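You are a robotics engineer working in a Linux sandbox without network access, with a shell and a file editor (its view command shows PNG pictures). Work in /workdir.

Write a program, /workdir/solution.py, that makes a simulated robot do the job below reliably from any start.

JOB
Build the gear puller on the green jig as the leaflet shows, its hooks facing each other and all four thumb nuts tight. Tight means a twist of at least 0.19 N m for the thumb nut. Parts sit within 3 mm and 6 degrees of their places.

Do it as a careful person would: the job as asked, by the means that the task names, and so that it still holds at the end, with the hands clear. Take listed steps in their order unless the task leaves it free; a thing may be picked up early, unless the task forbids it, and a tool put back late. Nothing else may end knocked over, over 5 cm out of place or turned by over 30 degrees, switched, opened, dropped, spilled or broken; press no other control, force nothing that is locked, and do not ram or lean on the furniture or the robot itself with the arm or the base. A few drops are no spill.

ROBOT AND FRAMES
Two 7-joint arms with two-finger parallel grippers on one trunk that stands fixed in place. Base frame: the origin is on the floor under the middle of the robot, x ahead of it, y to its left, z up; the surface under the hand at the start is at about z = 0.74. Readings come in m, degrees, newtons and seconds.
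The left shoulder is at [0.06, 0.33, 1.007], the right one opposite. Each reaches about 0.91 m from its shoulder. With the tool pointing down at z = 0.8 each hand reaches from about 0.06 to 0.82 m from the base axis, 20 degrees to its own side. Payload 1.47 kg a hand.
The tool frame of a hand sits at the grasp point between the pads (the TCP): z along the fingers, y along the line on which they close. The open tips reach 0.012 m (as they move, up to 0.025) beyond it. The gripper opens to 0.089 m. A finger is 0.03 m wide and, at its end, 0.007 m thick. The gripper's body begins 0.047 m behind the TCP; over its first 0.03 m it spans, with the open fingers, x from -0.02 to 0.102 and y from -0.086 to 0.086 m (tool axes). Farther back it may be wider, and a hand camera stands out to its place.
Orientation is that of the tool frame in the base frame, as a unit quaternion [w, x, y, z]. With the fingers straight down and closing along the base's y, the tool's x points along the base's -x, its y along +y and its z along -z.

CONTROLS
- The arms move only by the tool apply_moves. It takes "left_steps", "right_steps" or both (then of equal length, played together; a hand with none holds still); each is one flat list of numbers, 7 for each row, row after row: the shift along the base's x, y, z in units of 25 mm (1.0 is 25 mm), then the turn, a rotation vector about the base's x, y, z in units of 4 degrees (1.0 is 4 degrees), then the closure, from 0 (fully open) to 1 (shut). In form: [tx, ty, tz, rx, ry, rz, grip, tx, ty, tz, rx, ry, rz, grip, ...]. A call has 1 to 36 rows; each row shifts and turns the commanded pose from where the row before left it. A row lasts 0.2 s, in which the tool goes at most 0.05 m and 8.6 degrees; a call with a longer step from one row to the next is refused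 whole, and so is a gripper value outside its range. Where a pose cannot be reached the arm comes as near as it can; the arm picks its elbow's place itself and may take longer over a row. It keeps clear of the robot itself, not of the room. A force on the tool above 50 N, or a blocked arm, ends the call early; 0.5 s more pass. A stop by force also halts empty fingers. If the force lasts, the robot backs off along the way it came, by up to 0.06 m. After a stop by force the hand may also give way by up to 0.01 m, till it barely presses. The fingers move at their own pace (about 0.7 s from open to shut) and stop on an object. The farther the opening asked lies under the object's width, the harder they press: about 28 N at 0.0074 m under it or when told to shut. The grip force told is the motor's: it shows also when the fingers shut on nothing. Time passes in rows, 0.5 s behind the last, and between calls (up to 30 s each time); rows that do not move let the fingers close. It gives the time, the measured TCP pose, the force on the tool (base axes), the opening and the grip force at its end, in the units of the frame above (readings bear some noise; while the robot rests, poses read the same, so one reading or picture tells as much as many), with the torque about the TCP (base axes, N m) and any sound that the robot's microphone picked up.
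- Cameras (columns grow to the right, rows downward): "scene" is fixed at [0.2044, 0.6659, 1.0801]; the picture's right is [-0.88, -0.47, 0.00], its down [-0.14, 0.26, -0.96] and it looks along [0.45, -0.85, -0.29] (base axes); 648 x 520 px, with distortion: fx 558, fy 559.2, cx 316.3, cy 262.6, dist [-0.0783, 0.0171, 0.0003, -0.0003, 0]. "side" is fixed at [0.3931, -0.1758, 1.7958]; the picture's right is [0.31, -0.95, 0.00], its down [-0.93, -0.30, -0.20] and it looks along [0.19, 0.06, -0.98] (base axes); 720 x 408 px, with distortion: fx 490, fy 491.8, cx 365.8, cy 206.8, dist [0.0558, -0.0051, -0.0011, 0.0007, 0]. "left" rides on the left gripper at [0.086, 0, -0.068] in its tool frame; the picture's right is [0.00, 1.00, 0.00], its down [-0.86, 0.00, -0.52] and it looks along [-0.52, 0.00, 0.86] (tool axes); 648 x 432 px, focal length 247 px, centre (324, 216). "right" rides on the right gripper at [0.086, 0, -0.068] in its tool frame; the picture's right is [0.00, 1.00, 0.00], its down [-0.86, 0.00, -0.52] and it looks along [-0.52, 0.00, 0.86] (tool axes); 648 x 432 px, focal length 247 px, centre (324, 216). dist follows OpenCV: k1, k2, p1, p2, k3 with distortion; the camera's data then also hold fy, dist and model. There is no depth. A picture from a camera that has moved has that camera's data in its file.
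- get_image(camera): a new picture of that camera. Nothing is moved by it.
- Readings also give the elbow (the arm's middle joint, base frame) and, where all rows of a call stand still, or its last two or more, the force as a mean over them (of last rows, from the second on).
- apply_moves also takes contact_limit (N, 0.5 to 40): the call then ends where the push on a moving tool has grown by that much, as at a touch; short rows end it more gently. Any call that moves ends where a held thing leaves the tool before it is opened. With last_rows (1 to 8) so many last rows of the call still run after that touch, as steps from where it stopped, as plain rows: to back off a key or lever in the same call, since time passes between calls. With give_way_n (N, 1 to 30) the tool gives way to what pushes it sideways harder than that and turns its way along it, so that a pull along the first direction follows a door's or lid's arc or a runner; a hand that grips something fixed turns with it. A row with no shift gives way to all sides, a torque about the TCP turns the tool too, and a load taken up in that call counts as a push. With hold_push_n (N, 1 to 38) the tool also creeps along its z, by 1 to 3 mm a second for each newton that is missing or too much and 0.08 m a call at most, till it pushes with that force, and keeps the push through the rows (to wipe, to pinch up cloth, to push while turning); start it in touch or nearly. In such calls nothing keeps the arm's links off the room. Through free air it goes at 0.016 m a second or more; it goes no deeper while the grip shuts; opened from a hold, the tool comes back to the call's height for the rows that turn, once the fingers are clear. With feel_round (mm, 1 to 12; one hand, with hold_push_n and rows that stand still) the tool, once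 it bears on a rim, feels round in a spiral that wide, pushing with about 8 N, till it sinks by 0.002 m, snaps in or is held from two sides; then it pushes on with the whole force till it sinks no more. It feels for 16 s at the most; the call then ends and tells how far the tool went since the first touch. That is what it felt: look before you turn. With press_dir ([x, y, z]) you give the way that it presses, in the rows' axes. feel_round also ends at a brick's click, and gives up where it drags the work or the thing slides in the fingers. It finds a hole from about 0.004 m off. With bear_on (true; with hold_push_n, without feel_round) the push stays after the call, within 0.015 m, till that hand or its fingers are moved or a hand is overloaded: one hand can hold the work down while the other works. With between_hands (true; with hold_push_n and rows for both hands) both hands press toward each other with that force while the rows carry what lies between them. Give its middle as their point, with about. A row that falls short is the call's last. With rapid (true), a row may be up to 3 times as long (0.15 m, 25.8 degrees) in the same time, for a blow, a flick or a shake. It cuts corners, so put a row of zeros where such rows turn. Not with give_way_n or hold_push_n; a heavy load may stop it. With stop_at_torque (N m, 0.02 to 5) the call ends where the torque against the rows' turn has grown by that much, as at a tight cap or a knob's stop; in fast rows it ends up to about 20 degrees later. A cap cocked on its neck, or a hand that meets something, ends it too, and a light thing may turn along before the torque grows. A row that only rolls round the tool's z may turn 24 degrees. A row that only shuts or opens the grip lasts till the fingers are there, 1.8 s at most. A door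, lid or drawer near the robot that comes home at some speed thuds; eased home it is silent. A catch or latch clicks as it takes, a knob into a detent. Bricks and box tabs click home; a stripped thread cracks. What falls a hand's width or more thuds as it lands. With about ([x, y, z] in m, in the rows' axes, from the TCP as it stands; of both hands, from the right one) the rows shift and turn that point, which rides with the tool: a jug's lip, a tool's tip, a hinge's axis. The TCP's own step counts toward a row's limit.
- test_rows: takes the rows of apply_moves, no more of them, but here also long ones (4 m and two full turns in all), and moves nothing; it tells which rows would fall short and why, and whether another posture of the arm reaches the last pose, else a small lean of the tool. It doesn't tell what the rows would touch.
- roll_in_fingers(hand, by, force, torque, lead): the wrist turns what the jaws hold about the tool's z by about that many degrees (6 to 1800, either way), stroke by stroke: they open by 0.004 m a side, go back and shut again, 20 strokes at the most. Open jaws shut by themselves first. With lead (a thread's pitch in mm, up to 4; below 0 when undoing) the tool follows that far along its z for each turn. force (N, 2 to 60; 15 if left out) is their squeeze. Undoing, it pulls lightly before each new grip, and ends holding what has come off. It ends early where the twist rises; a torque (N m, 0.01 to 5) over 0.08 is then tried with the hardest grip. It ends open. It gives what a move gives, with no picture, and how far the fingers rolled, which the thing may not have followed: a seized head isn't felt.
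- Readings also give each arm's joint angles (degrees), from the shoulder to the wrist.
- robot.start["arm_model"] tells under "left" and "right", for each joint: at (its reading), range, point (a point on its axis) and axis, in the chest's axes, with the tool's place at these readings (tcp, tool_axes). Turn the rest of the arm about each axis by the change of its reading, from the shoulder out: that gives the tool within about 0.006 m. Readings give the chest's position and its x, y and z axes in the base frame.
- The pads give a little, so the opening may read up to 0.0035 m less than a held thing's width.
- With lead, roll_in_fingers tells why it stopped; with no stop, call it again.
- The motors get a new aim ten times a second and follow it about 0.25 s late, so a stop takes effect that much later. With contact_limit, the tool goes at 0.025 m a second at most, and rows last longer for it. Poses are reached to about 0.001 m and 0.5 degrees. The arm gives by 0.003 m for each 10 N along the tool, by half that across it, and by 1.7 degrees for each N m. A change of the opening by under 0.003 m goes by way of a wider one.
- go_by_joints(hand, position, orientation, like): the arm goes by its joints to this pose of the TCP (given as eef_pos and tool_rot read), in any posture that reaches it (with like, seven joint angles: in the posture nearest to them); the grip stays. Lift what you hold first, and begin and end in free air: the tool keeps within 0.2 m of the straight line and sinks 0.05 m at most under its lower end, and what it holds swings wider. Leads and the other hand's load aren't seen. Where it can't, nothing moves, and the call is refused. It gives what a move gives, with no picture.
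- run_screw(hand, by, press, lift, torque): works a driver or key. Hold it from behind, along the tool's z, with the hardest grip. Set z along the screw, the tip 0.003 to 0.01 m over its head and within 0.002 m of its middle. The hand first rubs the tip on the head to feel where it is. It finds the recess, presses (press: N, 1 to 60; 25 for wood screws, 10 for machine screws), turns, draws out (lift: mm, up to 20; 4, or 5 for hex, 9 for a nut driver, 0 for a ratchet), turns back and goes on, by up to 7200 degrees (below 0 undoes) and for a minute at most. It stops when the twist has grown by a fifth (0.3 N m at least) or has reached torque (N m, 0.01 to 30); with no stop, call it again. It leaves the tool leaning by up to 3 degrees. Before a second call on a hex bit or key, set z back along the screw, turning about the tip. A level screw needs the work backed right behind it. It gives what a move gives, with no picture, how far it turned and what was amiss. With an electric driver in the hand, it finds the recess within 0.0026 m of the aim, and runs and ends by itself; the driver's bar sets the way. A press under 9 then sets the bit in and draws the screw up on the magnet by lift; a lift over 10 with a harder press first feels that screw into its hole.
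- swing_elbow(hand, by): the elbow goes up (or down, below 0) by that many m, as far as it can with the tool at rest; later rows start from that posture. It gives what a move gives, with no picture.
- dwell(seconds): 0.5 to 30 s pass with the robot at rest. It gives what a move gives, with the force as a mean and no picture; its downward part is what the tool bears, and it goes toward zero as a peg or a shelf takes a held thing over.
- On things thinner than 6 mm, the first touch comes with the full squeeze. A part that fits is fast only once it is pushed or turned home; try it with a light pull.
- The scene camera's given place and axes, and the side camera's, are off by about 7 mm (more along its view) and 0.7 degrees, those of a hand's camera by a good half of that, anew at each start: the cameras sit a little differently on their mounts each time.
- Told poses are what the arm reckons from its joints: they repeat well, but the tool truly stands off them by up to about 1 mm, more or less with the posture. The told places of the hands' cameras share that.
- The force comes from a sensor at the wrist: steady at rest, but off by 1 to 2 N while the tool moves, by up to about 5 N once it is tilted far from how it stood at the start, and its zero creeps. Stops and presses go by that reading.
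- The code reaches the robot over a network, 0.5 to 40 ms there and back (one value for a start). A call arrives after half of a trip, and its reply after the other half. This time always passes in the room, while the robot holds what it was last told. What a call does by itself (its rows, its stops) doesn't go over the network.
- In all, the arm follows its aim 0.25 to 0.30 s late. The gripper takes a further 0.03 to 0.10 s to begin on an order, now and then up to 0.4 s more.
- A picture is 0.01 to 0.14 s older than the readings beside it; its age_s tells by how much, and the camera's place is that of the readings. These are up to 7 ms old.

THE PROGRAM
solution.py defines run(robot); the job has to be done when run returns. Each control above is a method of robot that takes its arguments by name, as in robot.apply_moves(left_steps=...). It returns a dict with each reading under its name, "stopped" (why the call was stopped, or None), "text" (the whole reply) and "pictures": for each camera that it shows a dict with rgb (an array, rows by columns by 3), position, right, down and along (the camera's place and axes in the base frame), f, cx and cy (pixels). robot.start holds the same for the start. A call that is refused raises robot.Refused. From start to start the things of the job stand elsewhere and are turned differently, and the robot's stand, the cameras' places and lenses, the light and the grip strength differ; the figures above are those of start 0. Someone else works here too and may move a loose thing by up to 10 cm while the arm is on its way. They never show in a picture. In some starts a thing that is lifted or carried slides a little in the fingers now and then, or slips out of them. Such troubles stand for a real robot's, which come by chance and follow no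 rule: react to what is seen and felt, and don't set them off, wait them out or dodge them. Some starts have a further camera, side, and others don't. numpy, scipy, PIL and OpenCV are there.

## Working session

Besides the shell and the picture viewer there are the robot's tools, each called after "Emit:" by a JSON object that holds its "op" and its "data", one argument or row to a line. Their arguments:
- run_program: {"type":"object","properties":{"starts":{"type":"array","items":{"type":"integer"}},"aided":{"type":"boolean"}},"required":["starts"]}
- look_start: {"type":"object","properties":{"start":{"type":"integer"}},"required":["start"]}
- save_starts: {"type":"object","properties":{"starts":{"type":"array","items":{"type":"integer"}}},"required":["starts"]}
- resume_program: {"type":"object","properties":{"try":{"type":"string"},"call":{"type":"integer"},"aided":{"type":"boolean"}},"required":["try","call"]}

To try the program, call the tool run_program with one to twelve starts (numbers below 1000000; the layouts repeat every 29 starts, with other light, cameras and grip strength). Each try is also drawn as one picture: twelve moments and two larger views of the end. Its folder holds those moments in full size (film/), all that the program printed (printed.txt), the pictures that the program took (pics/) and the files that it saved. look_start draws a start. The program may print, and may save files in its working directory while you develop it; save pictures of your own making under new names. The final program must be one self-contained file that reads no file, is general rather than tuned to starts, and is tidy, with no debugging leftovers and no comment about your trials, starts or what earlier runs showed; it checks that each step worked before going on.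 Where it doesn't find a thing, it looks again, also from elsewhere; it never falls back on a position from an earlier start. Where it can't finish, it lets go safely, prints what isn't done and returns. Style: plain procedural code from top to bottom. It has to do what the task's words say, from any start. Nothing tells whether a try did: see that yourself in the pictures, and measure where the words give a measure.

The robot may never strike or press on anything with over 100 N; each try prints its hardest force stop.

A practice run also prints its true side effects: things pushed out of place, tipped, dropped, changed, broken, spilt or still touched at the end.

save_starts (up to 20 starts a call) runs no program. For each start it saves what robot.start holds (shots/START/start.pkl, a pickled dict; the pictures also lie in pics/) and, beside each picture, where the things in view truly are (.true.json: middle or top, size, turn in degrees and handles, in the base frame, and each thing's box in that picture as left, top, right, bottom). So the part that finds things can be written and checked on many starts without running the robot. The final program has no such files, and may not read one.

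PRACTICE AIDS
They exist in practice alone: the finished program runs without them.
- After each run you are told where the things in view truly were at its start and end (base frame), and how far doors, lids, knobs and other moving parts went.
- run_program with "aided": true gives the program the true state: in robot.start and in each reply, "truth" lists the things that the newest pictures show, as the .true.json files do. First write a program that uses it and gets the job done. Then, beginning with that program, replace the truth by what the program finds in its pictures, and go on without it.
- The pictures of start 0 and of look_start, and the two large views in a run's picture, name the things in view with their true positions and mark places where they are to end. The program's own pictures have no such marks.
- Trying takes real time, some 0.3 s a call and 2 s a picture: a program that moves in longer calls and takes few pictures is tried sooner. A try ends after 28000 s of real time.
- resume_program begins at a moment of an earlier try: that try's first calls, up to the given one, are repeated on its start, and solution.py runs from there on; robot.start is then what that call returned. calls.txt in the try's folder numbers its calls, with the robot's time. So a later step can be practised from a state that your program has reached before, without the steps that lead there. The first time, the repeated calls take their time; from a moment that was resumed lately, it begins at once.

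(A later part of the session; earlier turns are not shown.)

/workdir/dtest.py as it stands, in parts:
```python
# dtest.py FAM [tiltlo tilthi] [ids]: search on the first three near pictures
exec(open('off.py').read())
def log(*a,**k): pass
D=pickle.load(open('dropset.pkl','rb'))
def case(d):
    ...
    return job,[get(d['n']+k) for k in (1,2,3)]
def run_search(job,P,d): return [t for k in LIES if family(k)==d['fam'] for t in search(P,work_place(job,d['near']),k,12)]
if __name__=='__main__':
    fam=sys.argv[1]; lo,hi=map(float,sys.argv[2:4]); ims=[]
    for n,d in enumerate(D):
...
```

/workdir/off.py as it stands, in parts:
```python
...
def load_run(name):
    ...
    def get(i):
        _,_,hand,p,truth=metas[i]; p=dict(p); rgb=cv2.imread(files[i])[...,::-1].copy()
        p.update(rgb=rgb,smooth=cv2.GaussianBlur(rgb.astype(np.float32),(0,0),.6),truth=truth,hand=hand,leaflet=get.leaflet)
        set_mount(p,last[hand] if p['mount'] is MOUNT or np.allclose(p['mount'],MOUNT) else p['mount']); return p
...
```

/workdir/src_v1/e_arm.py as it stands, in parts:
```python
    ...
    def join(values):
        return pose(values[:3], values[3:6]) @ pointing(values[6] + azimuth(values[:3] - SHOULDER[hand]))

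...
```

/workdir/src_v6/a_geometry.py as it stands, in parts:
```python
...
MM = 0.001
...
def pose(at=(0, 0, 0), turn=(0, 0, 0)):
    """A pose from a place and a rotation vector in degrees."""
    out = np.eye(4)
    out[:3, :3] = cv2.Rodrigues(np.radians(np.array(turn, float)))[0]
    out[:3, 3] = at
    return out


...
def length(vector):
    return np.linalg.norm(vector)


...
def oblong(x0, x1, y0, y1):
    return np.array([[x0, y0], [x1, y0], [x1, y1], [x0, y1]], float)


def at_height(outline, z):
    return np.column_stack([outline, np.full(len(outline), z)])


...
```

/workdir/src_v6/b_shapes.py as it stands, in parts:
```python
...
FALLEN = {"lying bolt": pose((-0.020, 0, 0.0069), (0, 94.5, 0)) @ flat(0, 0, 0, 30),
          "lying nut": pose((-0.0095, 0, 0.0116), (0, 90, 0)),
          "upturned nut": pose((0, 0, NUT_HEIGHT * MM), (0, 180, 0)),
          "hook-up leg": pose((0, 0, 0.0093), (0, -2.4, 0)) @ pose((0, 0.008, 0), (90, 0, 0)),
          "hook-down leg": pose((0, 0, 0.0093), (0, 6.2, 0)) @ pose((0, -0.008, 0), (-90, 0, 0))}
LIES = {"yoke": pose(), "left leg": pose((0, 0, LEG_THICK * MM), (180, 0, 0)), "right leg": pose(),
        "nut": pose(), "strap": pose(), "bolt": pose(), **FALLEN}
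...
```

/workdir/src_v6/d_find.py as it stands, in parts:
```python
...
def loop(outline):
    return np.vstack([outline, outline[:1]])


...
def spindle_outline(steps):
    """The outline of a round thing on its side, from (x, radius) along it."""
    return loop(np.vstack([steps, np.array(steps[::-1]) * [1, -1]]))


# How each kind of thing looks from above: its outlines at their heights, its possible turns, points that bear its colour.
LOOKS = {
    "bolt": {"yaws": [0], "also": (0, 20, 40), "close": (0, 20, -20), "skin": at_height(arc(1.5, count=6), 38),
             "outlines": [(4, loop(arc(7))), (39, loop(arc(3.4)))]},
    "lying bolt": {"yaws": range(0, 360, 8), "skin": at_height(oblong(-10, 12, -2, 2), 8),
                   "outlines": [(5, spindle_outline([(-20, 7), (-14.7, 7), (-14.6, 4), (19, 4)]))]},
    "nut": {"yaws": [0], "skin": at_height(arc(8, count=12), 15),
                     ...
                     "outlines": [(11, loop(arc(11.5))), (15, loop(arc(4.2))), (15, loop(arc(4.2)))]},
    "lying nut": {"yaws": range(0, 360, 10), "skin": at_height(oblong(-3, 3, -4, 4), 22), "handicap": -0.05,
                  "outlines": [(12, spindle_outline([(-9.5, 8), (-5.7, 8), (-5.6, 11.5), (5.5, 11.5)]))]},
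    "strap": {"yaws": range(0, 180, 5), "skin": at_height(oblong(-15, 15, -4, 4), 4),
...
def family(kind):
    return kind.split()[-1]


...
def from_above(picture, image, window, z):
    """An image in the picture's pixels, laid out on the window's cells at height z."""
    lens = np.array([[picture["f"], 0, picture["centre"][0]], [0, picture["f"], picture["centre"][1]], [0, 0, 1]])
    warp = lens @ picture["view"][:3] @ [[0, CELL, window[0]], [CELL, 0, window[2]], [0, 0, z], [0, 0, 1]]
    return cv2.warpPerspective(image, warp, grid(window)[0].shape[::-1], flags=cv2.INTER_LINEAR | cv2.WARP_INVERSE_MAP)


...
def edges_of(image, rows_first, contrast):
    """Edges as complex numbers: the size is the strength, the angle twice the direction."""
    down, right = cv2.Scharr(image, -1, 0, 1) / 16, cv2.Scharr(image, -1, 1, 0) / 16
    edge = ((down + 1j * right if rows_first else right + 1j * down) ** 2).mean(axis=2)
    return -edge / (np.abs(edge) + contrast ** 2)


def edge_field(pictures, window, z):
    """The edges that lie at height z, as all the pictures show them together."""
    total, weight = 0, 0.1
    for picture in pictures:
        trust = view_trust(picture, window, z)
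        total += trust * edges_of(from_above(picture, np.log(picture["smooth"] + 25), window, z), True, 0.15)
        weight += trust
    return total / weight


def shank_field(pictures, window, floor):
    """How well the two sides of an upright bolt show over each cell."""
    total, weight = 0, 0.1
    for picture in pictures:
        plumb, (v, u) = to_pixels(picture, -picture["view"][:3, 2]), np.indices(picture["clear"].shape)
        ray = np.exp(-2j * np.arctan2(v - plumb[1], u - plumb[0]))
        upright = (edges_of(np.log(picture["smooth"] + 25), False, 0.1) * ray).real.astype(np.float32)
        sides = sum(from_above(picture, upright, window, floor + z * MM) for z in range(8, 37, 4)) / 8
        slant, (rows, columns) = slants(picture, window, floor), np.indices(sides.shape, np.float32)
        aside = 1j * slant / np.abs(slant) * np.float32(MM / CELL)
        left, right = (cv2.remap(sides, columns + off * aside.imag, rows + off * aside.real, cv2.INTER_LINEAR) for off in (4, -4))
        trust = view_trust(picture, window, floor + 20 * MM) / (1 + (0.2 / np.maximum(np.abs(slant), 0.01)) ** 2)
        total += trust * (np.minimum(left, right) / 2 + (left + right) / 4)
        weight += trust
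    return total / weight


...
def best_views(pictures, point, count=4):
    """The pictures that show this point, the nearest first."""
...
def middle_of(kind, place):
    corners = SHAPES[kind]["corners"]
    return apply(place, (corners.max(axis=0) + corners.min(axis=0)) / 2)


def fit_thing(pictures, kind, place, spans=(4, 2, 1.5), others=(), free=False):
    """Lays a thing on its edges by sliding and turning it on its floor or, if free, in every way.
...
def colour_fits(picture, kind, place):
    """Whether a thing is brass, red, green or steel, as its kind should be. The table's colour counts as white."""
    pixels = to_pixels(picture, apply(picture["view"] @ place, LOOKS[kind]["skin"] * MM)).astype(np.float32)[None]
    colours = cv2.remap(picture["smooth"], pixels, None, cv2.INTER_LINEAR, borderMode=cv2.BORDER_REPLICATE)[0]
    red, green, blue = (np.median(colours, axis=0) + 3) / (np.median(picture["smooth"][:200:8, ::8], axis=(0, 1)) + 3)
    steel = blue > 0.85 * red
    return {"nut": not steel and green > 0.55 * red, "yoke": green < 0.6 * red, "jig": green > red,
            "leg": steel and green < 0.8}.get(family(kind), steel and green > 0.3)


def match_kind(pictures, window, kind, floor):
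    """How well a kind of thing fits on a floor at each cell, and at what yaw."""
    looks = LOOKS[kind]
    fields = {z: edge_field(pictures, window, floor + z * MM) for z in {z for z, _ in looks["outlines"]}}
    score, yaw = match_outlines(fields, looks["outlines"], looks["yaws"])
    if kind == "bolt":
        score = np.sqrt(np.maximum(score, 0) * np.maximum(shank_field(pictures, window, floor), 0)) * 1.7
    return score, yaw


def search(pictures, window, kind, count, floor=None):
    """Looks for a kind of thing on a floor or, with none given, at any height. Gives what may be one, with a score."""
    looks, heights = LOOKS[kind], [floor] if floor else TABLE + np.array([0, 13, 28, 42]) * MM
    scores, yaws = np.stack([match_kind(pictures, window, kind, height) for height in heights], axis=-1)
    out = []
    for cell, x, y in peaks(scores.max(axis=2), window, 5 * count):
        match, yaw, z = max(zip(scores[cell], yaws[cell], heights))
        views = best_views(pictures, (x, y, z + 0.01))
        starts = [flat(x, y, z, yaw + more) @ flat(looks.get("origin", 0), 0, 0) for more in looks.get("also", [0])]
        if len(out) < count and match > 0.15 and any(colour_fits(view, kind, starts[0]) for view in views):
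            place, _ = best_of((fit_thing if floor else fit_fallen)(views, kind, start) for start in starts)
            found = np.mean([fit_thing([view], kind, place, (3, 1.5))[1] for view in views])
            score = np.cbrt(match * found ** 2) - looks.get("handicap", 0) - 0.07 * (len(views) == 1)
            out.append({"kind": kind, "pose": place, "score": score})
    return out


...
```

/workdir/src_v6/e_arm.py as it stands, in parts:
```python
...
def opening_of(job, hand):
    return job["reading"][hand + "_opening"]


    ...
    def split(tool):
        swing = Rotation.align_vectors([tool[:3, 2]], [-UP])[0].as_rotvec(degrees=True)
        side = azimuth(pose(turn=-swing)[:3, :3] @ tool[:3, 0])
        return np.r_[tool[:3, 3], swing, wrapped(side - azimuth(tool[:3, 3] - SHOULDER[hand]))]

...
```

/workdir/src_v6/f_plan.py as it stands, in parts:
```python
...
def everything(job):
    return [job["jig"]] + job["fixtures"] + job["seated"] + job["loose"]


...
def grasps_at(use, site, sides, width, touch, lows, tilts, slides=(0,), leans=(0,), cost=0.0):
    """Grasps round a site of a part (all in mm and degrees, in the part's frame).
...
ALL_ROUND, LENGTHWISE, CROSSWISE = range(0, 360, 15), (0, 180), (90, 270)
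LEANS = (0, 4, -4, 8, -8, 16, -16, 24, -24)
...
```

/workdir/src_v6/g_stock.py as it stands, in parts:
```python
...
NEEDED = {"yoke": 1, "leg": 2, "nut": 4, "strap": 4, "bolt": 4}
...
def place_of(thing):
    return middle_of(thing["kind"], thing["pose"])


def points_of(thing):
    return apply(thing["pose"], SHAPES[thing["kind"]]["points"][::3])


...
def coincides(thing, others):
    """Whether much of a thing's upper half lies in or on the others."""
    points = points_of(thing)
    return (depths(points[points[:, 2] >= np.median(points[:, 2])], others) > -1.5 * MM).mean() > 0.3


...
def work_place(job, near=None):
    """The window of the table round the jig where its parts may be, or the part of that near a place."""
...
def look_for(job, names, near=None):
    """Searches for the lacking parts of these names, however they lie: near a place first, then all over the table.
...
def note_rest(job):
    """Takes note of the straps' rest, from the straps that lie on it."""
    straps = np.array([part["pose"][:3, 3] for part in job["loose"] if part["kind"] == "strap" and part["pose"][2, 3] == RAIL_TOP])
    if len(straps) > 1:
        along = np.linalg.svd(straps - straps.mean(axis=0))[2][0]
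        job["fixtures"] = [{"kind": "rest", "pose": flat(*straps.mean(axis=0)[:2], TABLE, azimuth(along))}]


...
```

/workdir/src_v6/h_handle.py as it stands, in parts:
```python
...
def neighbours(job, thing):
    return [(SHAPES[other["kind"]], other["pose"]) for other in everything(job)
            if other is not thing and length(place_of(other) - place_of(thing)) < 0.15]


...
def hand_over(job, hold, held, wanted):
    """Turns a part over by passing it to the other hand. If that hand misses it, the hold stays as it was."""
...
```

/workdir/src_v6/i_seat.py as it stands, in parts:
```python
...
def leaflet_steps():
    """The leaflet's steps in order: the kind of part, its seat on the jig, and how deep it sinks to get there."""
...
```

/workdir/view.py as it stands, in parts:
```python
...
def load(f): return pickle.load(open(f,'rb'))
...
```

View /workdir/pics/m.png

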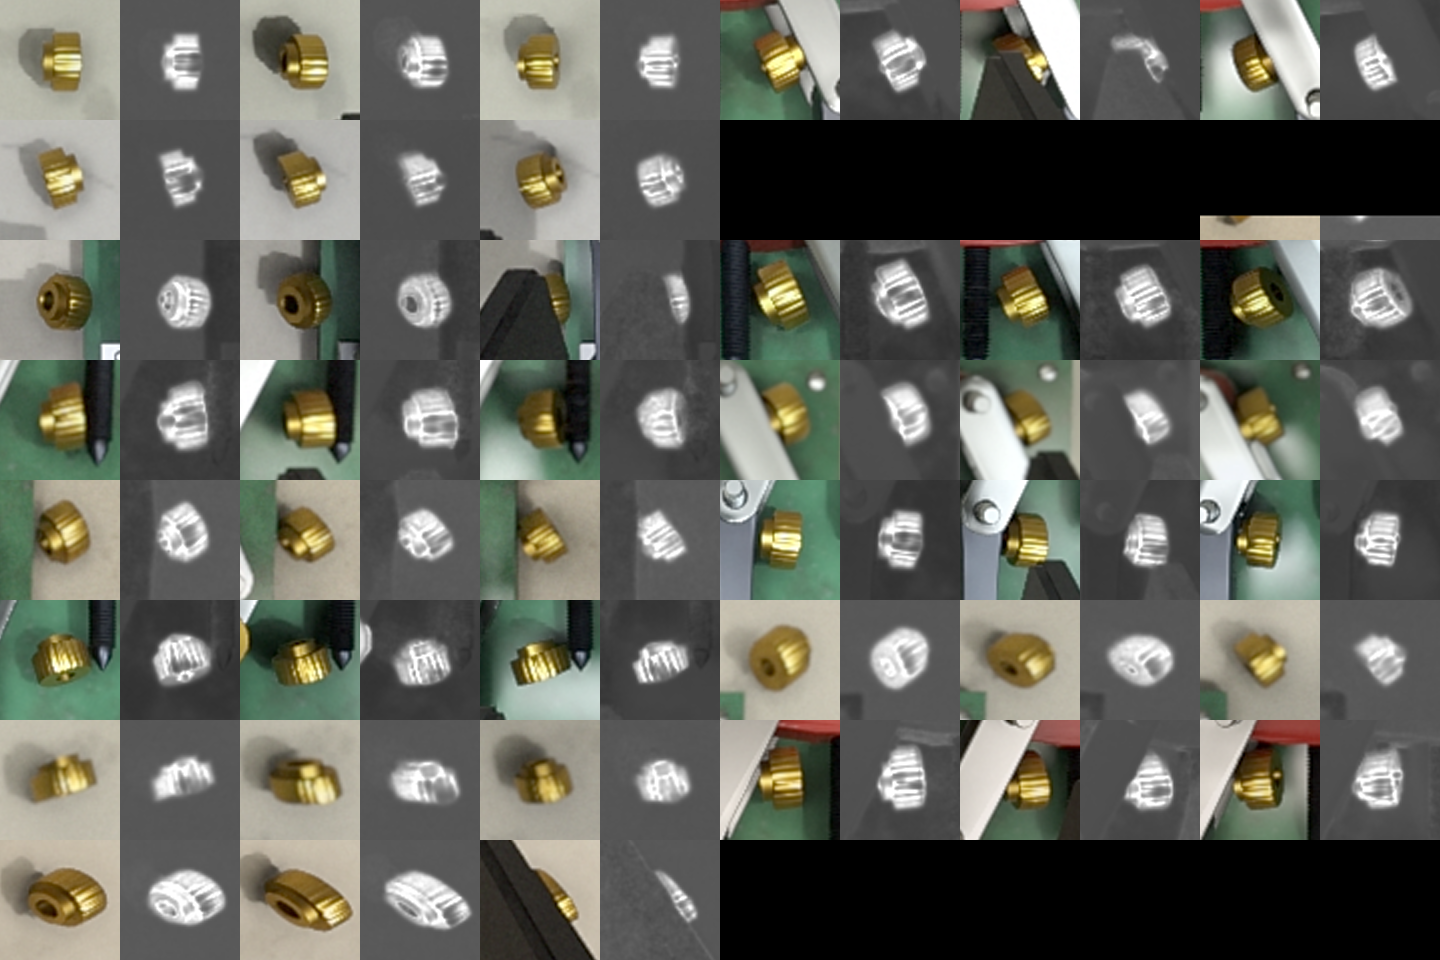

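```bash
cd /workdir && python3 - <<'E'
import re
def sub(f,a,b):
    s=open(f).read(); assert s.count(a)==1,(f,a,s.count(a)); open(f,'w').write(s.replace(a,b))
f='src/d_find.py'
sub(f,'''# How each kind of thing looks''','''def brightness(picture):
    return np.log(picture["smooth"] + 25)


def balanced(picture, colours):
    """Red, green and blue, with the table's colour counting as white."""
    return np.moveaxis((colours + 6) / (np.median(picture["smooth"][:200:8, ::8], axis=(0, 1)) + 6), -1, 0)


def brassiness(picture):
    red, green, blue = balanced(picture, picture["smooth"])
    return np.dstack([np.log(np.clip(np.minimum(red, green) / blue, 1.15, 1.9))] * 3) * 2


# How each kind of thing looks''')
sub(f,'''                   "outlines": [(5, spindle_outline([(-20, 7), (-14.7, 7), (-14.6, 4), (19, 4)]))]},''',
'''                   "outlines": [(5, spindle_outline([(-20, 7), (-14.7, 7), (-14.6, 4), (19, 4)])),
                                (10, spindle_outline([(-20, 3.6), (-14.7, 3.6), (-14.6, 1.8), (3, 1.8)]))]},''')
sub(f,'''"handicap": -0.05,
''','''"shade": brassiness,
''')
sub(f,'''def edge_field(pictures, window, z):''','''def edge_field(pictures, window, z, shade=brightness):''')
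sub(f,'''from_above(picture, np.log(picture["smooth"] + 25), window, z)''','''from_above(picture, shade(picture), window, z)''')
sub(f,'''edges_of(np.log(picture["smooth"] + 25), False, 0.1)''','''edges_of(brightness(picture), False, 0.1)''')
sub(f,'''as its kind should be. The table's colour counts as white."""''','''as its kind should be."""''')
sub(f,'''(np.median(colours, axis=0) + 3) / (np.median(picture["smooth"][:200:8, ::8], axis=(0, 1)) + 3)''','''balanced(picture, np.median(colours, axis=0))''')
sub(f,'''def match_kind(pictures, window, kind, floor):
    """How well a kind of thing fits on a floor at each cell, and at what yaw."""
    looks = LOOKS[kind]
    fields = {z: edge_field(pictures, window, floor + z * MM) for z in {z for z, _ in looks["outlines"]}}
''','''def match_kind(pictures, window, kind, floor, earlier):
    """How well a kind of thing fits on a floor at each cell, and at what yaw. Edges in the earlier pictures don't count."""
    looks, fields = LOOKS[kind], {}
    for z in {z for z, _ in looks["outlines"]}:
        now, before = (edge_field(views, window, floor + z * MM, looks.get("shade", brightness)) for views in (pictures, earlier))
        fields[z] = now - before
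''')
sub(f,'''def search(pictures, window, kind, count, floor=None):''','''def search(pictures, window, kind, count, floor=None, earlier=()):''')
sub(f,'''match_kind(pictures, window, kind, height) for''','''match_kind(pictures, window, kind, height, earlier) for''')
s=open('dtest.py').read()
s=s.replace("def run_search(job,P,d): return [t for k in LIES if family(k)==d['fam'] for t in search(P,work_place(job,d['near']),k,12)]",
"def run_search(job,P,d):\n    get,_=load_run(d['run']); B=[get(i) for i in range(12)]\n    return [t for k in LIES if family(k)==d['fam'] for t in search(P,work_place(job,d['near']),k,12,earlier=B if k in FALLEN else ())]")
open('dtest.py','w').write(s)
E
(timeout 570 python3 dtest.py bolt 45 150 > o1.txt 2>&1 & timeout 570 python3 dtest.py nut 45 150 > o2.txt 2>&1; wait); cut -c1-150 o1.txt o2.txt
```

```text
0 014_start13 tilt 95 z745 6s | lying 0.52 d1.7 | false bolt 0.33 d48
5 014_start2 tilt 95 z745 5s | lying 0.56 d2.1 | false bolt 0.29 d54
6 014_start2 tilt 95 z745 5s | lying 0.59 d1.6 | false bolt 0.35 d182
9 014_start26 tilt 97 z757 5s | lying 0.53 d1.6 | false bolt 0.33 d130
19 015_start7 tilt 95 z745 4s | lying 0.67 d2.1 | false lying 0.35 d186
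29 017_start1 tilt 95 z745 5s | lying 0.54 d1.9 | false lying 0.38 d190
31 017_start1 tilt 89 z756 5s | lying 0.55 d2.5 | false lying 0.39 d63
32 017_start1 tilt 95 z745 5s | lying 0.49 d2.4 | false bolt 0.30 d92
34 017_start1 tilt 89 z756 5s | lying 0.52 d2.9 | false lying 0.41 d60
44 017_start19 tilt 95 z745 4s | lying 0.59 d1.6 | false lying 0.36 d148
45 017_start19 tilt 95 z745 4s | lying 0.52 d1.7 | false lying 0.38 d86
46 017_start19 tilt 95 z745 6s | lying 0.58 d1.6 | false bolt 0.35 d90
47 017_start19 tilt 95 z745 6s | lying 0.54 d1.7 | false lying 0.30 d239
54 017_start2 tilt 95 z745 7s | lying 0.60 d1.8 | false lying 0.33 d137
55 017_start2 tilt 95 z745 5s | lying 0.55 d1.8 | false bolt 0.35 d21
56 017_start21 tilt 95 z745 6s | lying 0.60 d2.1 | false bolt 0.33 d160
57 017_start21 tilt 95 z745 6s | lying 0.54 d2.1 | false bolt 0.33 d124
58 017_start21 tilt 95 z745 6s | lying 0.56 d1.9 | false bolt 0.34 d106
68 017_start24 tilt 95 z757 5s | lying 0.55 d1.8 | false bolt 0.32 d178
72 017_start27 tilt 95 z745 6s | lying 0.63 d1.7 | false lying 0.42 d82
76 017_start6 tilt 95 z745 6s | lying 0.48 d1.7 | false bolt 0.30 d15
77 017_start6 tilt 95 z745 7s | lying 0.57 d1.8 | false bolt 0.30 d9
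136 019_start43 tilt 89 z756 5s | lying 0.58 d1.3 | false bolt 0.35 d162
143 019_start45 tilt 95 z757 6s | lying 0.46 d1.7 | false lying 0.34 d125
156 020_start101 tilt 90 z763 6s | lying 0.51 d4.4 | false bolt 0.39 d51
157 020_start101 tilt 90 z763 6s | lying 0.51 d4.3 | false bolt 0.34 d58
158 020_start101 tilt 90 z763 5s | lying 0.49 d3.8 | false lying 0.36 d37
21 015_start9 tilt 90 z752 3s | lying 0.56 d0.9 uptur 0.35 d2.9 | false lying 0.28 d146
28 017_start0 tilt 99 z765 3s | lying 0.48 d0.5 nut 0.36 d4.6 | false nut 0.50 d140
52 017_start19 tilt 90 z752 3s | lying 0.56 d1.3 uptur 0.41 d0.6 | false lying 0.29 d160
84 017_start6 tilt 90 z752 3s |  | false uptur 0.35 d497
89 017_start8 tilt 135 z754 3s | nut 0.47 d3.6 lying 0.43 d5.1 | false uptur 0.20 d146
96 019_start32 tilt 90 z764 3s | lying 0.54 d0.7 nut 0.37 d5.9 | false lying 0.23 d50
101 019_start33 tilt 78 z764 4s | lying 0.48 d1.7 uptur 0.36 d3.0 | false nut 0.26 d101
107 019_start34 tilt 99 z765 3s | lying 0.42 d4.1 uptur 0.26 d2.5 | false nut 0.20 d9
114 019_start38 tilt 90 z752 4s | lying 0.53 d1.8 uptur 0.40 d4.3 | false lying 0.19 d102
119 019_start39 tilt 90 z764 4s | lying 0.57 d0.5 nut 0.38 d1.9 | false nut 0.20 d92
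122 019_start39 tilt 90 z764 4s | lying 0.56 d0.5 nut 0.36 d3.4 | false lying 0.33 d69
133 019_start42 tilt 90 z752 2s | lying 0.51 d1.7 nut 0.41 d3.4 | false 
135 019_start42 tilt 90 z752 4s | lying 0.47 d1.4 | false nut 0.26 d9
139 019_start43 tilt 90 z764 3s | lying 0.48 d0.6 nut 0.33 d1.9 | false nut 0.28 d62
154 019_start46 tilt 90 z752 2s |  | false lying 0.25 d253
```

```bash
cd /workdir && sed -i 's/"shade": brassiness,/"shade": brassiness, "handicap": -0.06,/' src/d_find.py && python3 -c "
import cv2,numpy as np
a=cv2.imread('pics/mbolt.png'); b=cv2.imread('pics/mnut.png'); c=np.vstack([a,b]); cv2.imwrite('pics/m.png',cv2.resize(c,None,fx=.7,fy=.7,interpolation=cv2.INTER_AREA))"
```

```text
(no output)
```

View /workdir/pics/m.png

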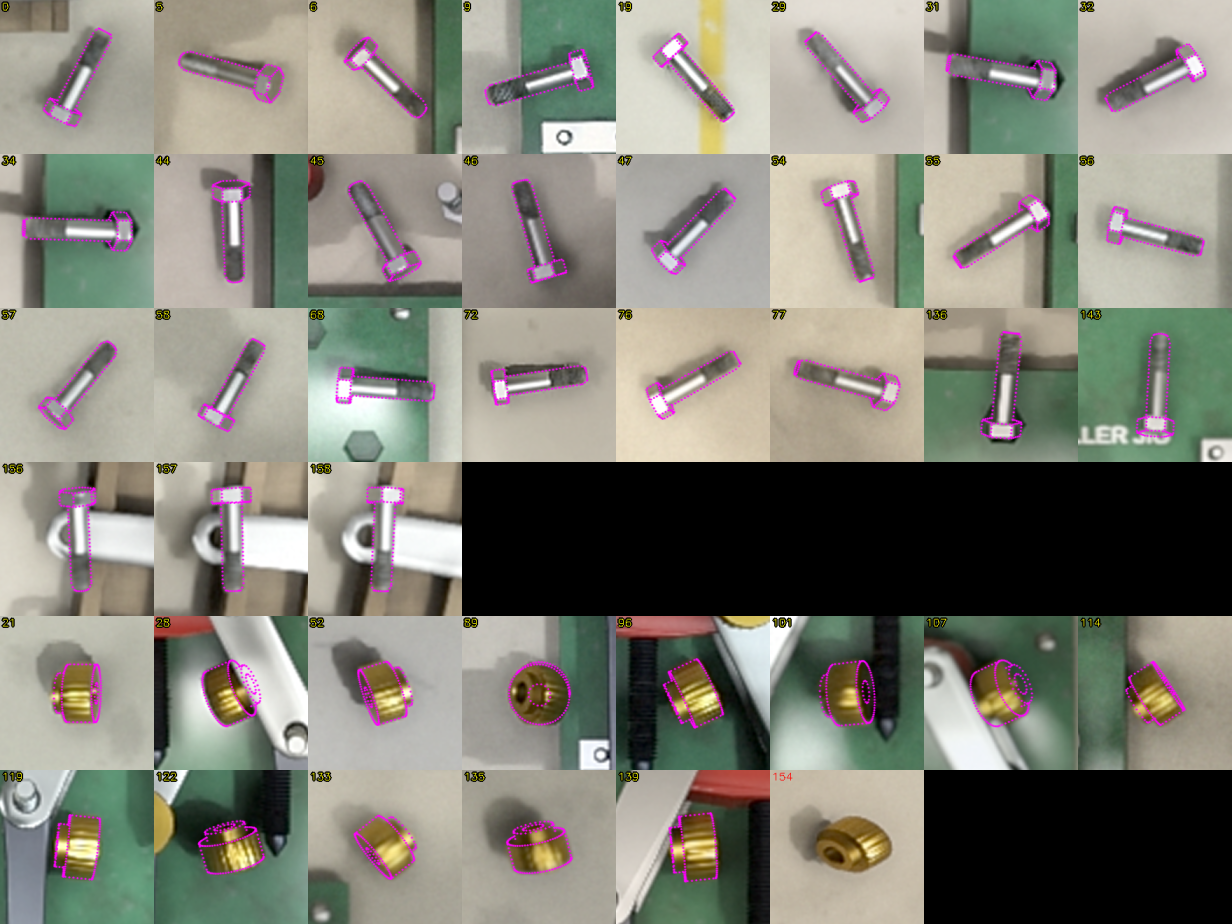

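```bash
cd /workdir; for r in runs/020_start*; do echo "== $r $(grep -c LOST $r/log.txt) lost, $(grep -c SLID $r/log.txt) slid, $(grep -c MISSED $r/log.txt) missed, $(grep -c STUCK $r/log.txt) stuck $(grep -c FELT $r/log.txt) felt"; [ $r != runs/020_start101 ] && awk '$1>80' $r/log.txt | grep -E 'LOST|LOOK| found |MISSED|STUCK|NO PLAN|REFUSED' | cut -c1-100 | awk '{printf "%s | ", $0} END{print ""}' | sed -e 's/#[0-9]* //g' -e 's/  */ /g'; done
```

```text
== runs/020_start100 0 lost, 0 slid, 0 missed, 0 stuck 1 felt

== runs/020_start101 3 lost, 0 slid, 2 missed, 0 stuck 1 felt
== runs/020_start102 3 lost, 1 slid, 1 missed, 0 stuck 1 felt
 128.5 LOST bolt | 131.6 LOOK NEAR ['bolt'] [0.59 0.09] | 146.6 found bolt 0.641 (589.7 92.4 747.5 y26.8 t0.5,-0.5) | 273.4 LOST strap | 276.5 LOOK NEAR ['strap'] [0.64 0.05] | 287.1 found strap 0.629 (687.0 4.7 740.0 y115.6 t0.0,0.0) | 338.2 LOST strap | 341.4 LOOK NEAR ['strap'] [0.58 0.19] | 356.3 found strap 0.656 (584.7 181.7 740.0 y154.7 t0.0,0.0) | 789.5 MISSED 0 | 795.9 LOOK NEAR ['nut'] [0.44 -0.13] | 806.5 found nut 0.815 (430.9 -44.4 740.0 y-0.2 t0.0,0.0) | 
== runs/020_start103 4 lost, 0 slid, 1 missed, 0 stuck 1 felt
 108.8 LOST bolt | 112.6 LOOK NEAR ['bolt'] [0.64 0.05] | 123.2 LOOK NEAR ['bolt'] [0.64 0.05] | 148.4 found lying bolt 0.464 (587.6 62.8 752.0 y-17.4 t0.0,0.0) | 362.6 LOST yoke | 365.6 LOOK NEAR ['yoke'] [0.65 0.25] | 381.8 found yoke 0.747 (647.2 253.8 740.0 y-21.4 t0.0,0.0) | 495.6 LOST strap | 498.6 LOOK NEAR ['strap'] [0.63 0.14] | 513.4 found strap 0.608 (653.3 260.3 740.0 y90.5 t0.0,0.0) | 528.3 MISSED 0 | 540.0 LOOK NEAR ['strap'] [0.65 0.26] | 554.7 found strap 0.663 (586.4 251.9 740.0 y83.2 t0.0,0.0) | 1200.9 LOST nut | 1203.9 LOOK NEAR ['nut'] [0.58 -0.06] | 1218.6 found nut 0.704 (696.8 -84.9 740.0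 y0.1 t0.0,0.0) | 
== runs/020_start104 0 lost, 0 slid, 1 missed, 0 stuck 0 felt
 536.4 MISSED 0 | 876.5 LOOK NEAR ['nut'] [0.67 -0.20] | 889.3 found nut 0.795 (728.4 -225.7 740.0 y0.7 t0.0,0.0) | 
== runs/020_start105 1 lost, 0 slid, 1 missed, 0 stuck 2 felt
 278.0 MISSED 0 | 290.1 LOOK NEAR ['strap'] [0.48 0.04] | 312.4 found strap 0.675 (570.3 75.5 740.0 y141.5 t0.0,0.0) | 435.3 LOST right leg | 438.4 LOOK NEAR ['leg'] [0.57 -0.27] | 455.1 LOOK NEAR ['leg'] [0.57 -0.27] | 481.7 found left leg 0.523 (484.9 -243.4 740.0 y-174.5 t0.0,0.0) | 
== runs/020_start106 1 lost, 2 slid, 0 missed, 0 stuck 2 felt
 246.1 LOST left leg | 248.9 LOOK NEAR ['leg'] [0.62 -0.12] | 270.8 found left leg 0.679 (673.2 -127.0 740.0 y-13.0 t0.0,0.0) | 
== runs/020_start107 0 lost, 0 slid, 0 missed, 0 stuck 1 felt
 131.5 LOOK ALL OVER {'yoke': 1, 'leg': 2, 'nut': 4, 'strap': 4, 'bolt': 4} None | 237.4 found strap 0.488 (558.7 303.8 755.0 y68.2 t0.0,0.0) | 
== runs/020_start108 0 lost, 0 slid, 0 missed, 0 stuck 0 felt

== runs/020_start109 3 lost, 0 slid, 0 missed, 0 stuck 1 felt
 184.3 LOST strap | 187.4 LOOK NEAR ['strap'] [0.49 0.14] | 202.0 found strap 0.646 (503.0 163.4 749.3 y126.0 t3.1,-13.8) | 332.4 LOST left leg | 335.8 LOOK NEAR ['leg'] [0.56 -0.07] | 350.3 found right leg 0.701 (630.4 -202.7 740.0 y-12.1 t0.0,0.0) | 420.2 LOST left leg | 423.5 LOOK NEAR ['leg'] [0.40 0.04] | 434.4 found left leg 0.663 (433.9 9.9 740.0 y-31.6 t0.0,0.0) | 504.1 LOOK NEAR ['strap'] [0.44 -0.20] | 513.1 found strap 0.754 (434.5 -192.9 740.0 y5.4 t0.0,0.0) | 
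== runs/020_start110 0 lost, 0 slid, 0 missed, 0 stuck 1 felt
 129.4 LOOK ALL OVER {'yoke': 1, 'leg': 2, 'nut': 4, 'strap': 4, 'bolt': 4} None | 237.2 found bolt 0.597 (878.1 289.9 740.0 y-22.5 t0.0,0.0) | 
== runs/020_start111 0 lost, 0 slid, 0 missed, 0 stuck 0 felt
```

```bash
cd /workdir && cat > t1.py <<'E'
exec(open('dtest.py').read().split("if __name__")[0])
from collections import defaultdict
R=defaultdict(list)
for n,d in enumerate(D[:156]):
    job,P=case(d)
    if length(d['near']-job['jig']['pose'][:2,3])>.08: continue
    ns=len(job['seated']); steps=leaflet_steps()
    def best(part):
        out=[0]
        for p in best_views(P,place_of(part)):
            place,found=fit_thing([p],part['kind'],part['pose'],others=neighbours(job,part))
            out.append(found*(length(middle_of(part['kind'],place)-place_of(part))<3*MM))
        return max(out)
    stage='bolts' if ns<=4 else 'straps' if ns<=6 else 'legs' if ns<=9 else 'top'
    for part in job['seated']:
        if part['kind']=='bolt' and ns<=9: R['bolt at '+stage].append((round(best(part),2),n))
    for st in steps[:4]:
        part={'kind':'bolt','pose':job['jig']['pose']@st['seat']}
        if not any(length(place_of(part)-place_of(q))<.004 for q in job['seated']): R['absent'].append((round(best(part),2),n))
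for k,v in R.items(): v.sort(); print(k,len(v),' '.join('%.2f(%d)'%x for x in v[:10]),'...',' '.join('%.2f(%d)'%x for x in v[-6:]))
E
time python3 t1.py; cat runs/0{14,15,17,19,20}*/log.txt | grep ' check ' | awk '$5<0.42 && $5+0>0 {print $4,$5} $6<0.42 && $6+0>0 {print $4 $5,$6}' | sort | awk '{a[$1]=a[$1]" "$2} END{for(k in a) print k,a[k]}' | cut -c1-400
```

```text
bolt at straps 72 0.47(129) 0.48(130) 0.49(131) 0.55(108) 0.56(130) 0.58(130) 0.59(129) 0.59(132) 0.59(145) 0.60(1) ... 0.78(12) 0.78(12) 0.78(109) 0.79(137) 0.80(1) 0.81(137)
absent 56 0.00(142) 0.08(136) 0.10(44) 0.13(5) 0.13(22) 0.13(44) 0.14(31) 0.14(45) 0.14(76) 0.15(48) ... 0.30(68) 0.30(76) 0.30(141) 0.31(22) 0.33(148) 0.43(153)
bolt at bolts 66 0.52(141) 0.55(76) 0.59(123) 0.60(30) 0.60(123) 0.62(124) 0.62(150) 0.63(124) 0.63(124) 0.63(144) ... 0.77(9) 0.77(72) 0.77(151) 0.78(70) 0.78(71) 0.79(73)
bolt at legs 39 0.53(153) 0.57(153) 0.58(38) 0.58(38) 0.58(97) 0.59(35) 0.59(97) 0.61(97) 0.62(98) 0.62(153) ... 0.75(125) 0.75(138) 0.76(125) 0.77(87) 0.77(125) 0.78(115)
yoke  0.0709 0.171 0.352 0.404 0.419
nut  0.405 0.407
lyingbolt  0.185 0.205 0.217 0.226 0.229 0.238 0.269 0.279 0.282 0.286 0.29 0.299 0.309 0.324 0.371 0.382
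strap  0.0153 0.0201 0.0345 0.0437 0.105 0.144 0.155 0.223 0.254 0.338
bolt  0.108 0.135 0.181 0.204 0.224 0.261 0.263 0.344 0.346 0.351 0.37 0.385 0.395 0.4
upturnednut  0.0051 0.00668 0.0067 0.00675 0.0102 0.0187 0.122 0.169 0.207 0.213 0.364 0.385 0.387
real	0m16.637s
user	0m14.801s
sys	0m0.452s
```

```bash
cd /workdir && cat runs/0{14,15,20}*/log.txt | grep ' seated ' | sed 's/left leg/leg/; s/right leg/leg/' | awk '{print $4,$5}' | sort | awk '{n[$1]++; if(n[$1]<=12) a[$1]=a[$1]" "$2} END{for(k in a) print k,n[k],a[k]}'; python3 - <<'E'
import pickle
D=pickle.load(open('/workdir/dropset.pkl','rb'))
for n,d in enumerate(D):
    if d['fam']=='strap' and 15<d['true']['tilt']<165: print(n,d['run'],d['n'],d['true'])
E
grep -h 'check bolt 0.[34]' runs/0{14,15,20}*/log.txt | cut -c1-160
```

```text
yoke 34  0.38 0.384 0.387 0.397 0.403 0.412 0.434 0.437 0.446 0.464 0.466 0.476
nut 135  0.168 0.184 0.203 0.297 0.437 0.452 0.474 0.477 0.487 0.492 0.513 0.514
leg 68  0.394 0.433 0.447 0.454 0.462 0.467 0.472 0.486 0.487 0.489 0.49 0.491
strap 135  0.494 0.502 0.515 0.52 0.531 0.553 0.565 0.569 0.569 0.576 0.584 0.587
bolt 143  0.334 0.383 0.411 0.424 0.426 0.434 0.435 0.436 0.441 0.461 0.47 0.473
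41 017_start12 104 {'name': 'link strap', 'centre': [0.613, 0.012, 0.773], 'size': [0.075, 0.02, 0.004], 'yaw': 5.0, 'tilt': 43, 'foot_top_z': [0.749, 0.796]}
62 017_start21 67 {'name': 'link strap', 'centre': [0.672, 0.213, 0.754], 'size': [0.075, 0.02, 0.004], 'yaw': -87.0, 'tilt': 20, 'foot_top_z': [0.74, 0.769]}
108 019_start36 27 {'name': 'link strap', 'centre': [0.671, 0.026, 0.762], 'size': [0.075, 0.02, 0.004], 'yaw': 177.0, 'tilt': 90, 'foot_top_z': [0.752, 0.772]}
 327.3 #32 check bolt 0.346 [0.34, 0.32, 0.35, 0.06] (872.3 188.7 740.0 y-13.0 t0.0,0.0) was bolt (871.5 189.3 740.0 y3.8 t0.0,0.0)
 169.8 #21 check bolt 0.462 [0.46, 0.45, 0.44, 0.11] (811.1 177.3 740.0 y-2.1 t0.0,0.0) was bolt (811.6 177.4 740.0 y0.6 t0.0,0.0)
 117.5 #18 check bolt 0.447 [0.44, 0.44, 0.45, 0.15] (481.8 -71.4 740.0 y20.9 t0.0,0.0) was bolt (482.2 -71.0 740.0 y33.3 t0.0,0.0)
 118.9 #18 check bolt 0.4 [0.4, 0.4, 0.36, 0.12] (615.8 -118.5 740.0 y8.3 t0.0,0.0) was bolt (617.6 -118.3 740.0 y-5.0 t0.0,0.0)
 157.1 #21 check bolt 0.477 [0.48, 0.41, 0.48, 0.08] (788.8 145.1 740.0 y-11.7 t0.0,0.0) was bolt (789.8 144.6 740.0 y-5.8 t0.0,0.0)
  76.9 #12 check bolt 0.385 [0.39, 0.28, 0.37, 0.06] (372.3 52.9 740.0 y37.2 t0.0,0.0) was bolt (372.4 52.6 740.0 y39.1 t0.0,0.0)
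  96.2 #15 check bolt 0.395 [0.39, 0.34, 0.4, 0.1] (479.0 -62.0 740.0 y21.7 t0.0,0.0) was bolt (479.1 -61.7 740.0 y31.9 t0.0,0.0)
2235.1 #375 check bolt 0.37 [0.26, 0.26, 0.37, 0.03] (577.2 95.0 740.0 y-11.9 t0.0,0.0) was bolt (576.2 92.8 740.0 y8.0 t0.0,0.0)
 128.2 #18 check bolt 0.351 [0.35, 0.33, 0.35, 0.13] (795.9 -157.9 740.0 y30.5 t0.0,0.0) was bolt (797.2 -157.4 740.0 y29.0 t0.0,0.0)
```

```bash
cd /workdir && cat > ed.py <<'E'
def sub(f,a,b):
    f='/workdir/src/'+[x for x in __import__('os').listdir('/workdir/src') if x.startswith(f+'_')][0]
    s=open(f).read(); assert s.count(a)==1,(f,a,s.count(a)); open(f,'w').write(s.replace(a,b))
E
python3 - <<'E'
from ed import sub
# edgewise strap
sub('b','''          "hook-up leg": pose(''','''          "edgewise strap": pose((0, 0.002, 0.010), (90, 0, 0)),
          "hook-up leg": pose(''')
sub('d','''    "yoke": {"yaws"''','''    "edgewise strap": {"yaws": range(0, 180, 4), "skin": at_height(oblong(-15, 15, -0.5, 0.5), 20), "handicap": 0.05,
                       "outlines": [(19, loop(oblong(-33, 33, -2, 2)))]},
    "yoke": {"yaws"''')
sub('f','''    "yoke": grasps_at("seat"''','''    "edgewise strap": grasps_at("turn", (0, 0), [90], 75, (1, 7, 13), (1,), [-32], [0])
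    + [grasp for x in (0, 15, -15, 30, -30)
       for grasp in grasps_at("move", (x, 0), LENGTHWISE, 4, (10, 12, 19), (3, 12), range(0, 37, 12), (0,), LEANS[:7])]
    + grasps_at("move", (0, 0), CROSSWISE, 75, (1, 7, 13), (1, 7), range(0, 37, 12), (0, 8, -8), cost=10),
    "yoke": grasps_at("seat"''')
sub('h','''opening_of(job, hold["hand"]) > hold["width"] - 5 * MM''','''opening_of(job, hold["hand"]) > max(hold["width"] - 5 * MM, 1.5 * MM)''')
sub('h','''a lying one just by the way it is put down, any other with both hands."""''','''a leg or an upturned nut with both hands, any other by the way it is put down."""''')
sub('h','''    if kind.startswith("lying"):
        hold["held"], hold["part"]["kind"] = held, wanted
    else:
        hand_over(job, hold, held, wanted)''','''    if family(kind) == "leg" or kind == "upturned nut":
        hand_over(job, hold, held, wanted)
    else:
        hold["held"], hold["part"]["kind"] = held, wanted''')
sub('h','''    if found < 0.34:''','''    if found < (0.27 if family(kind) == "bolt" else 0.34):''')
# duplicates
sub('g','''def lacking(''','''def is_double(thing, other):
    """Whether a thing is only a like one that is known, taken to be at another height."""
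    gaps = cdist(points_of(thing)[:, :2], points_of(other)[:, :2]).min(axis=1)
    return (family(thing["kind"]) == family(other["kind"]) and (gaps < 3.5 * MM).mean() > 0.75
            and abs(place_of(thing) - place_of(other))[2] < 0.016)


def lacking(''')
sub('g','''    return rests and not pierced and (depth > 3 * MM).mean() < 0.15 and not coincides(thing, everything(job))''',
'''    known = coincides(thing, everything(job)) or any(is_double(thing, other) for other in everything(job))
    return rests and (depth > 3 * MM).mean() < 0.15 and not pierced and not known''')
# earlier pictures
sub('g','''        things += [thing for kind in kinds for thing in search(pictures, work_place(job, middle), kind, 12)]
''','''        for kind in kinds:
            things += search(pictures, work_place(job, middle), kind, 12, earlier=job["earlier"] if kind in FALLEN else [])
''')
sub('g','''    look_for(job, NEEDED)
    note_rest(job)
''','''    look_for(job, NEEDED)
    note_rest(job)
    job["earlier"] = pictures
''')
sub('i','''"fixtures": [], "seated": [], "loose": [], "mistakes": []}''','''"fixtures": [], "seated": [], "loose": [], "mistakes": [], "earlier": []}''')
E
(timeout 570 python3 dtest.py strap 0 180 $(seq 0 70) > o1.txt 2>&1 & timeout 570 python3 dtest.py strap 0 180 $(seq 71 160) > o2.txt 2>&1; wait); cut -c1-150 o1.txt o2.txt
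```

```text
1 014_start13 tilt 0 z742 4s | strap 0.72 d0.4 | false edgew 0.52 d197
2 014_start13 tilt 0 z742 4s | strap 0.70 d1.2 | false strap 0.38 d301
7 014_start2 tilt 0 z757 4s | strap 0.62 d0.2 | false edgew 0.49 d151
8 014_start2 tilt 0 z742 4s | strap 0.59 d0.2 | false edgew 0.40 d170
10 014_start26 tilt 0 z754 5s | strap 0.72 d0.6 | false strap 0.42 d96
11 014_start28 tilt 0 z742 4s | strap 0.56 d0.6 | false edgew 0.37 d151
12 014_start4 tilt 180 z758 5s | strap 0.71 d1.1 | false edgew 0.36 d65
13 014_start4 tilt 0 z742 4s | strap 0.63 d0.9 | false edgew 0.53 d69
14 014_start6 tilt 0 z742 5s | strap 0.61 d0.7 | false strap 0.35 d43
15 014_start6 tilt 0 z742 3s | strap 0.62 d1.1 | false edgew 0.46 d84
16 014_start6 tilt 0 z742 4s | strap 0.61 d0.7 | false edgew 0.50 d150
18 015_start28 tilt 180 z742 4s | strap 0.58 d0.5 | false edgew 0.41 d75
20 015_start7 tilt 0 z742 4s | strap 0.71 d0.6 | false strap 0.41 d13
41 017_start12 tilt 43 z773 4s | strap 0.49 d0.7 | false edgew 0.49 d92
43 017_start18 tilt 0 z754 4s | strap 0.75 d0.5 | false edgew 0.43 d121
62 017_start21 tilt 20 z754 4s | strap 0.66 d1.4 | false edgew 0.45 d10
63 017_start23 tilt 15 z749 3s | strap 0.60 d1.4 | false edgew 0.45 d113
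64 017_start23 tilt 0 z742 2s | strap 0.63 d0.3 | false strap 0.40 d145
65 017_start23 tilt 7 z745 3s | strap 0.64 d1.2 | false edgew 0.40 d89
66 017_start23 tilt 0 z742 2s | strap 0.64 d0.9 | false edgew 0.45 d170
78 017_start6 tilt 0 z742 4s | strap 0.60 d1.0 | false edgew 0.47 d136
79 017_start6 tilt 180 z742 5s | strap 0.62 d1.2 | false edgew 0.52 d181
85 017_start8 tilt 12 z750 5s | strap 0.67 d1.3 | false edgew 0.39 d173
90 019_start32 tilt 0 z754 5s | strap 0.69 d0.3 | false strap 0.41 d14
104 019_start34 tilt 0 z742 5s | strap 0.63 d0.6 | false edgew 0.43 d170
108 019_start36 tilt 90 z762 6s | edgew 0.44 d3.6 | false edgew 0.35 d11
109 019_start36 tilt 6 z758 5s | strap 0.69 d1.4 | false edgew 0.60 d54
117 019_start39 tilt 175 z745 5s | strap 0.65 d0.9 | false strap 0.39 d12
123 019_start40 tilt 0 z754 5s | strap 0.71 d0.2 | false strap 0.36 d14
124 019_start40 tilt 1 z754 5s | strap 0.67 d0.7 | false strap 0.34 d14
129 019_start42 tilt 0 z754 4s | strap 0.70 d0.7 edgew 0.40X d4.8 | false edgew 0.40 d43
130 019_start42 tilt 180 z754 4s | strap 0.78 d0.3 | false edgew 0.47 d128
131 019_start42 tilt 180 z754 4s | strap 0.75 d0.4 | false strap 0.39 d9
137 019_start43 tilt 0 z754 5s | strap 0.68 d0.3 | false strap 0.43 d176
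138 019_start43 tilt 165 z752 5s | strap 0.54 d1.1 | false edgew 0.37 d95
141 019_start44 tilt 180 z754 3s | strap 0.78 d0.3 | false strap 0.44 d14
145 019_start46 tilt 0 z754 3s | strap 0.61 d1.9 | false strap 0.32 d15
146 019_start46 tilt 0 z742 3s | strap 0.65 d0.3 | false edgew 0.42 d157
147 019_start46 tilt 0 z757 3s | strap 0.59 d1.2 | false edgew 0.37 d10
```

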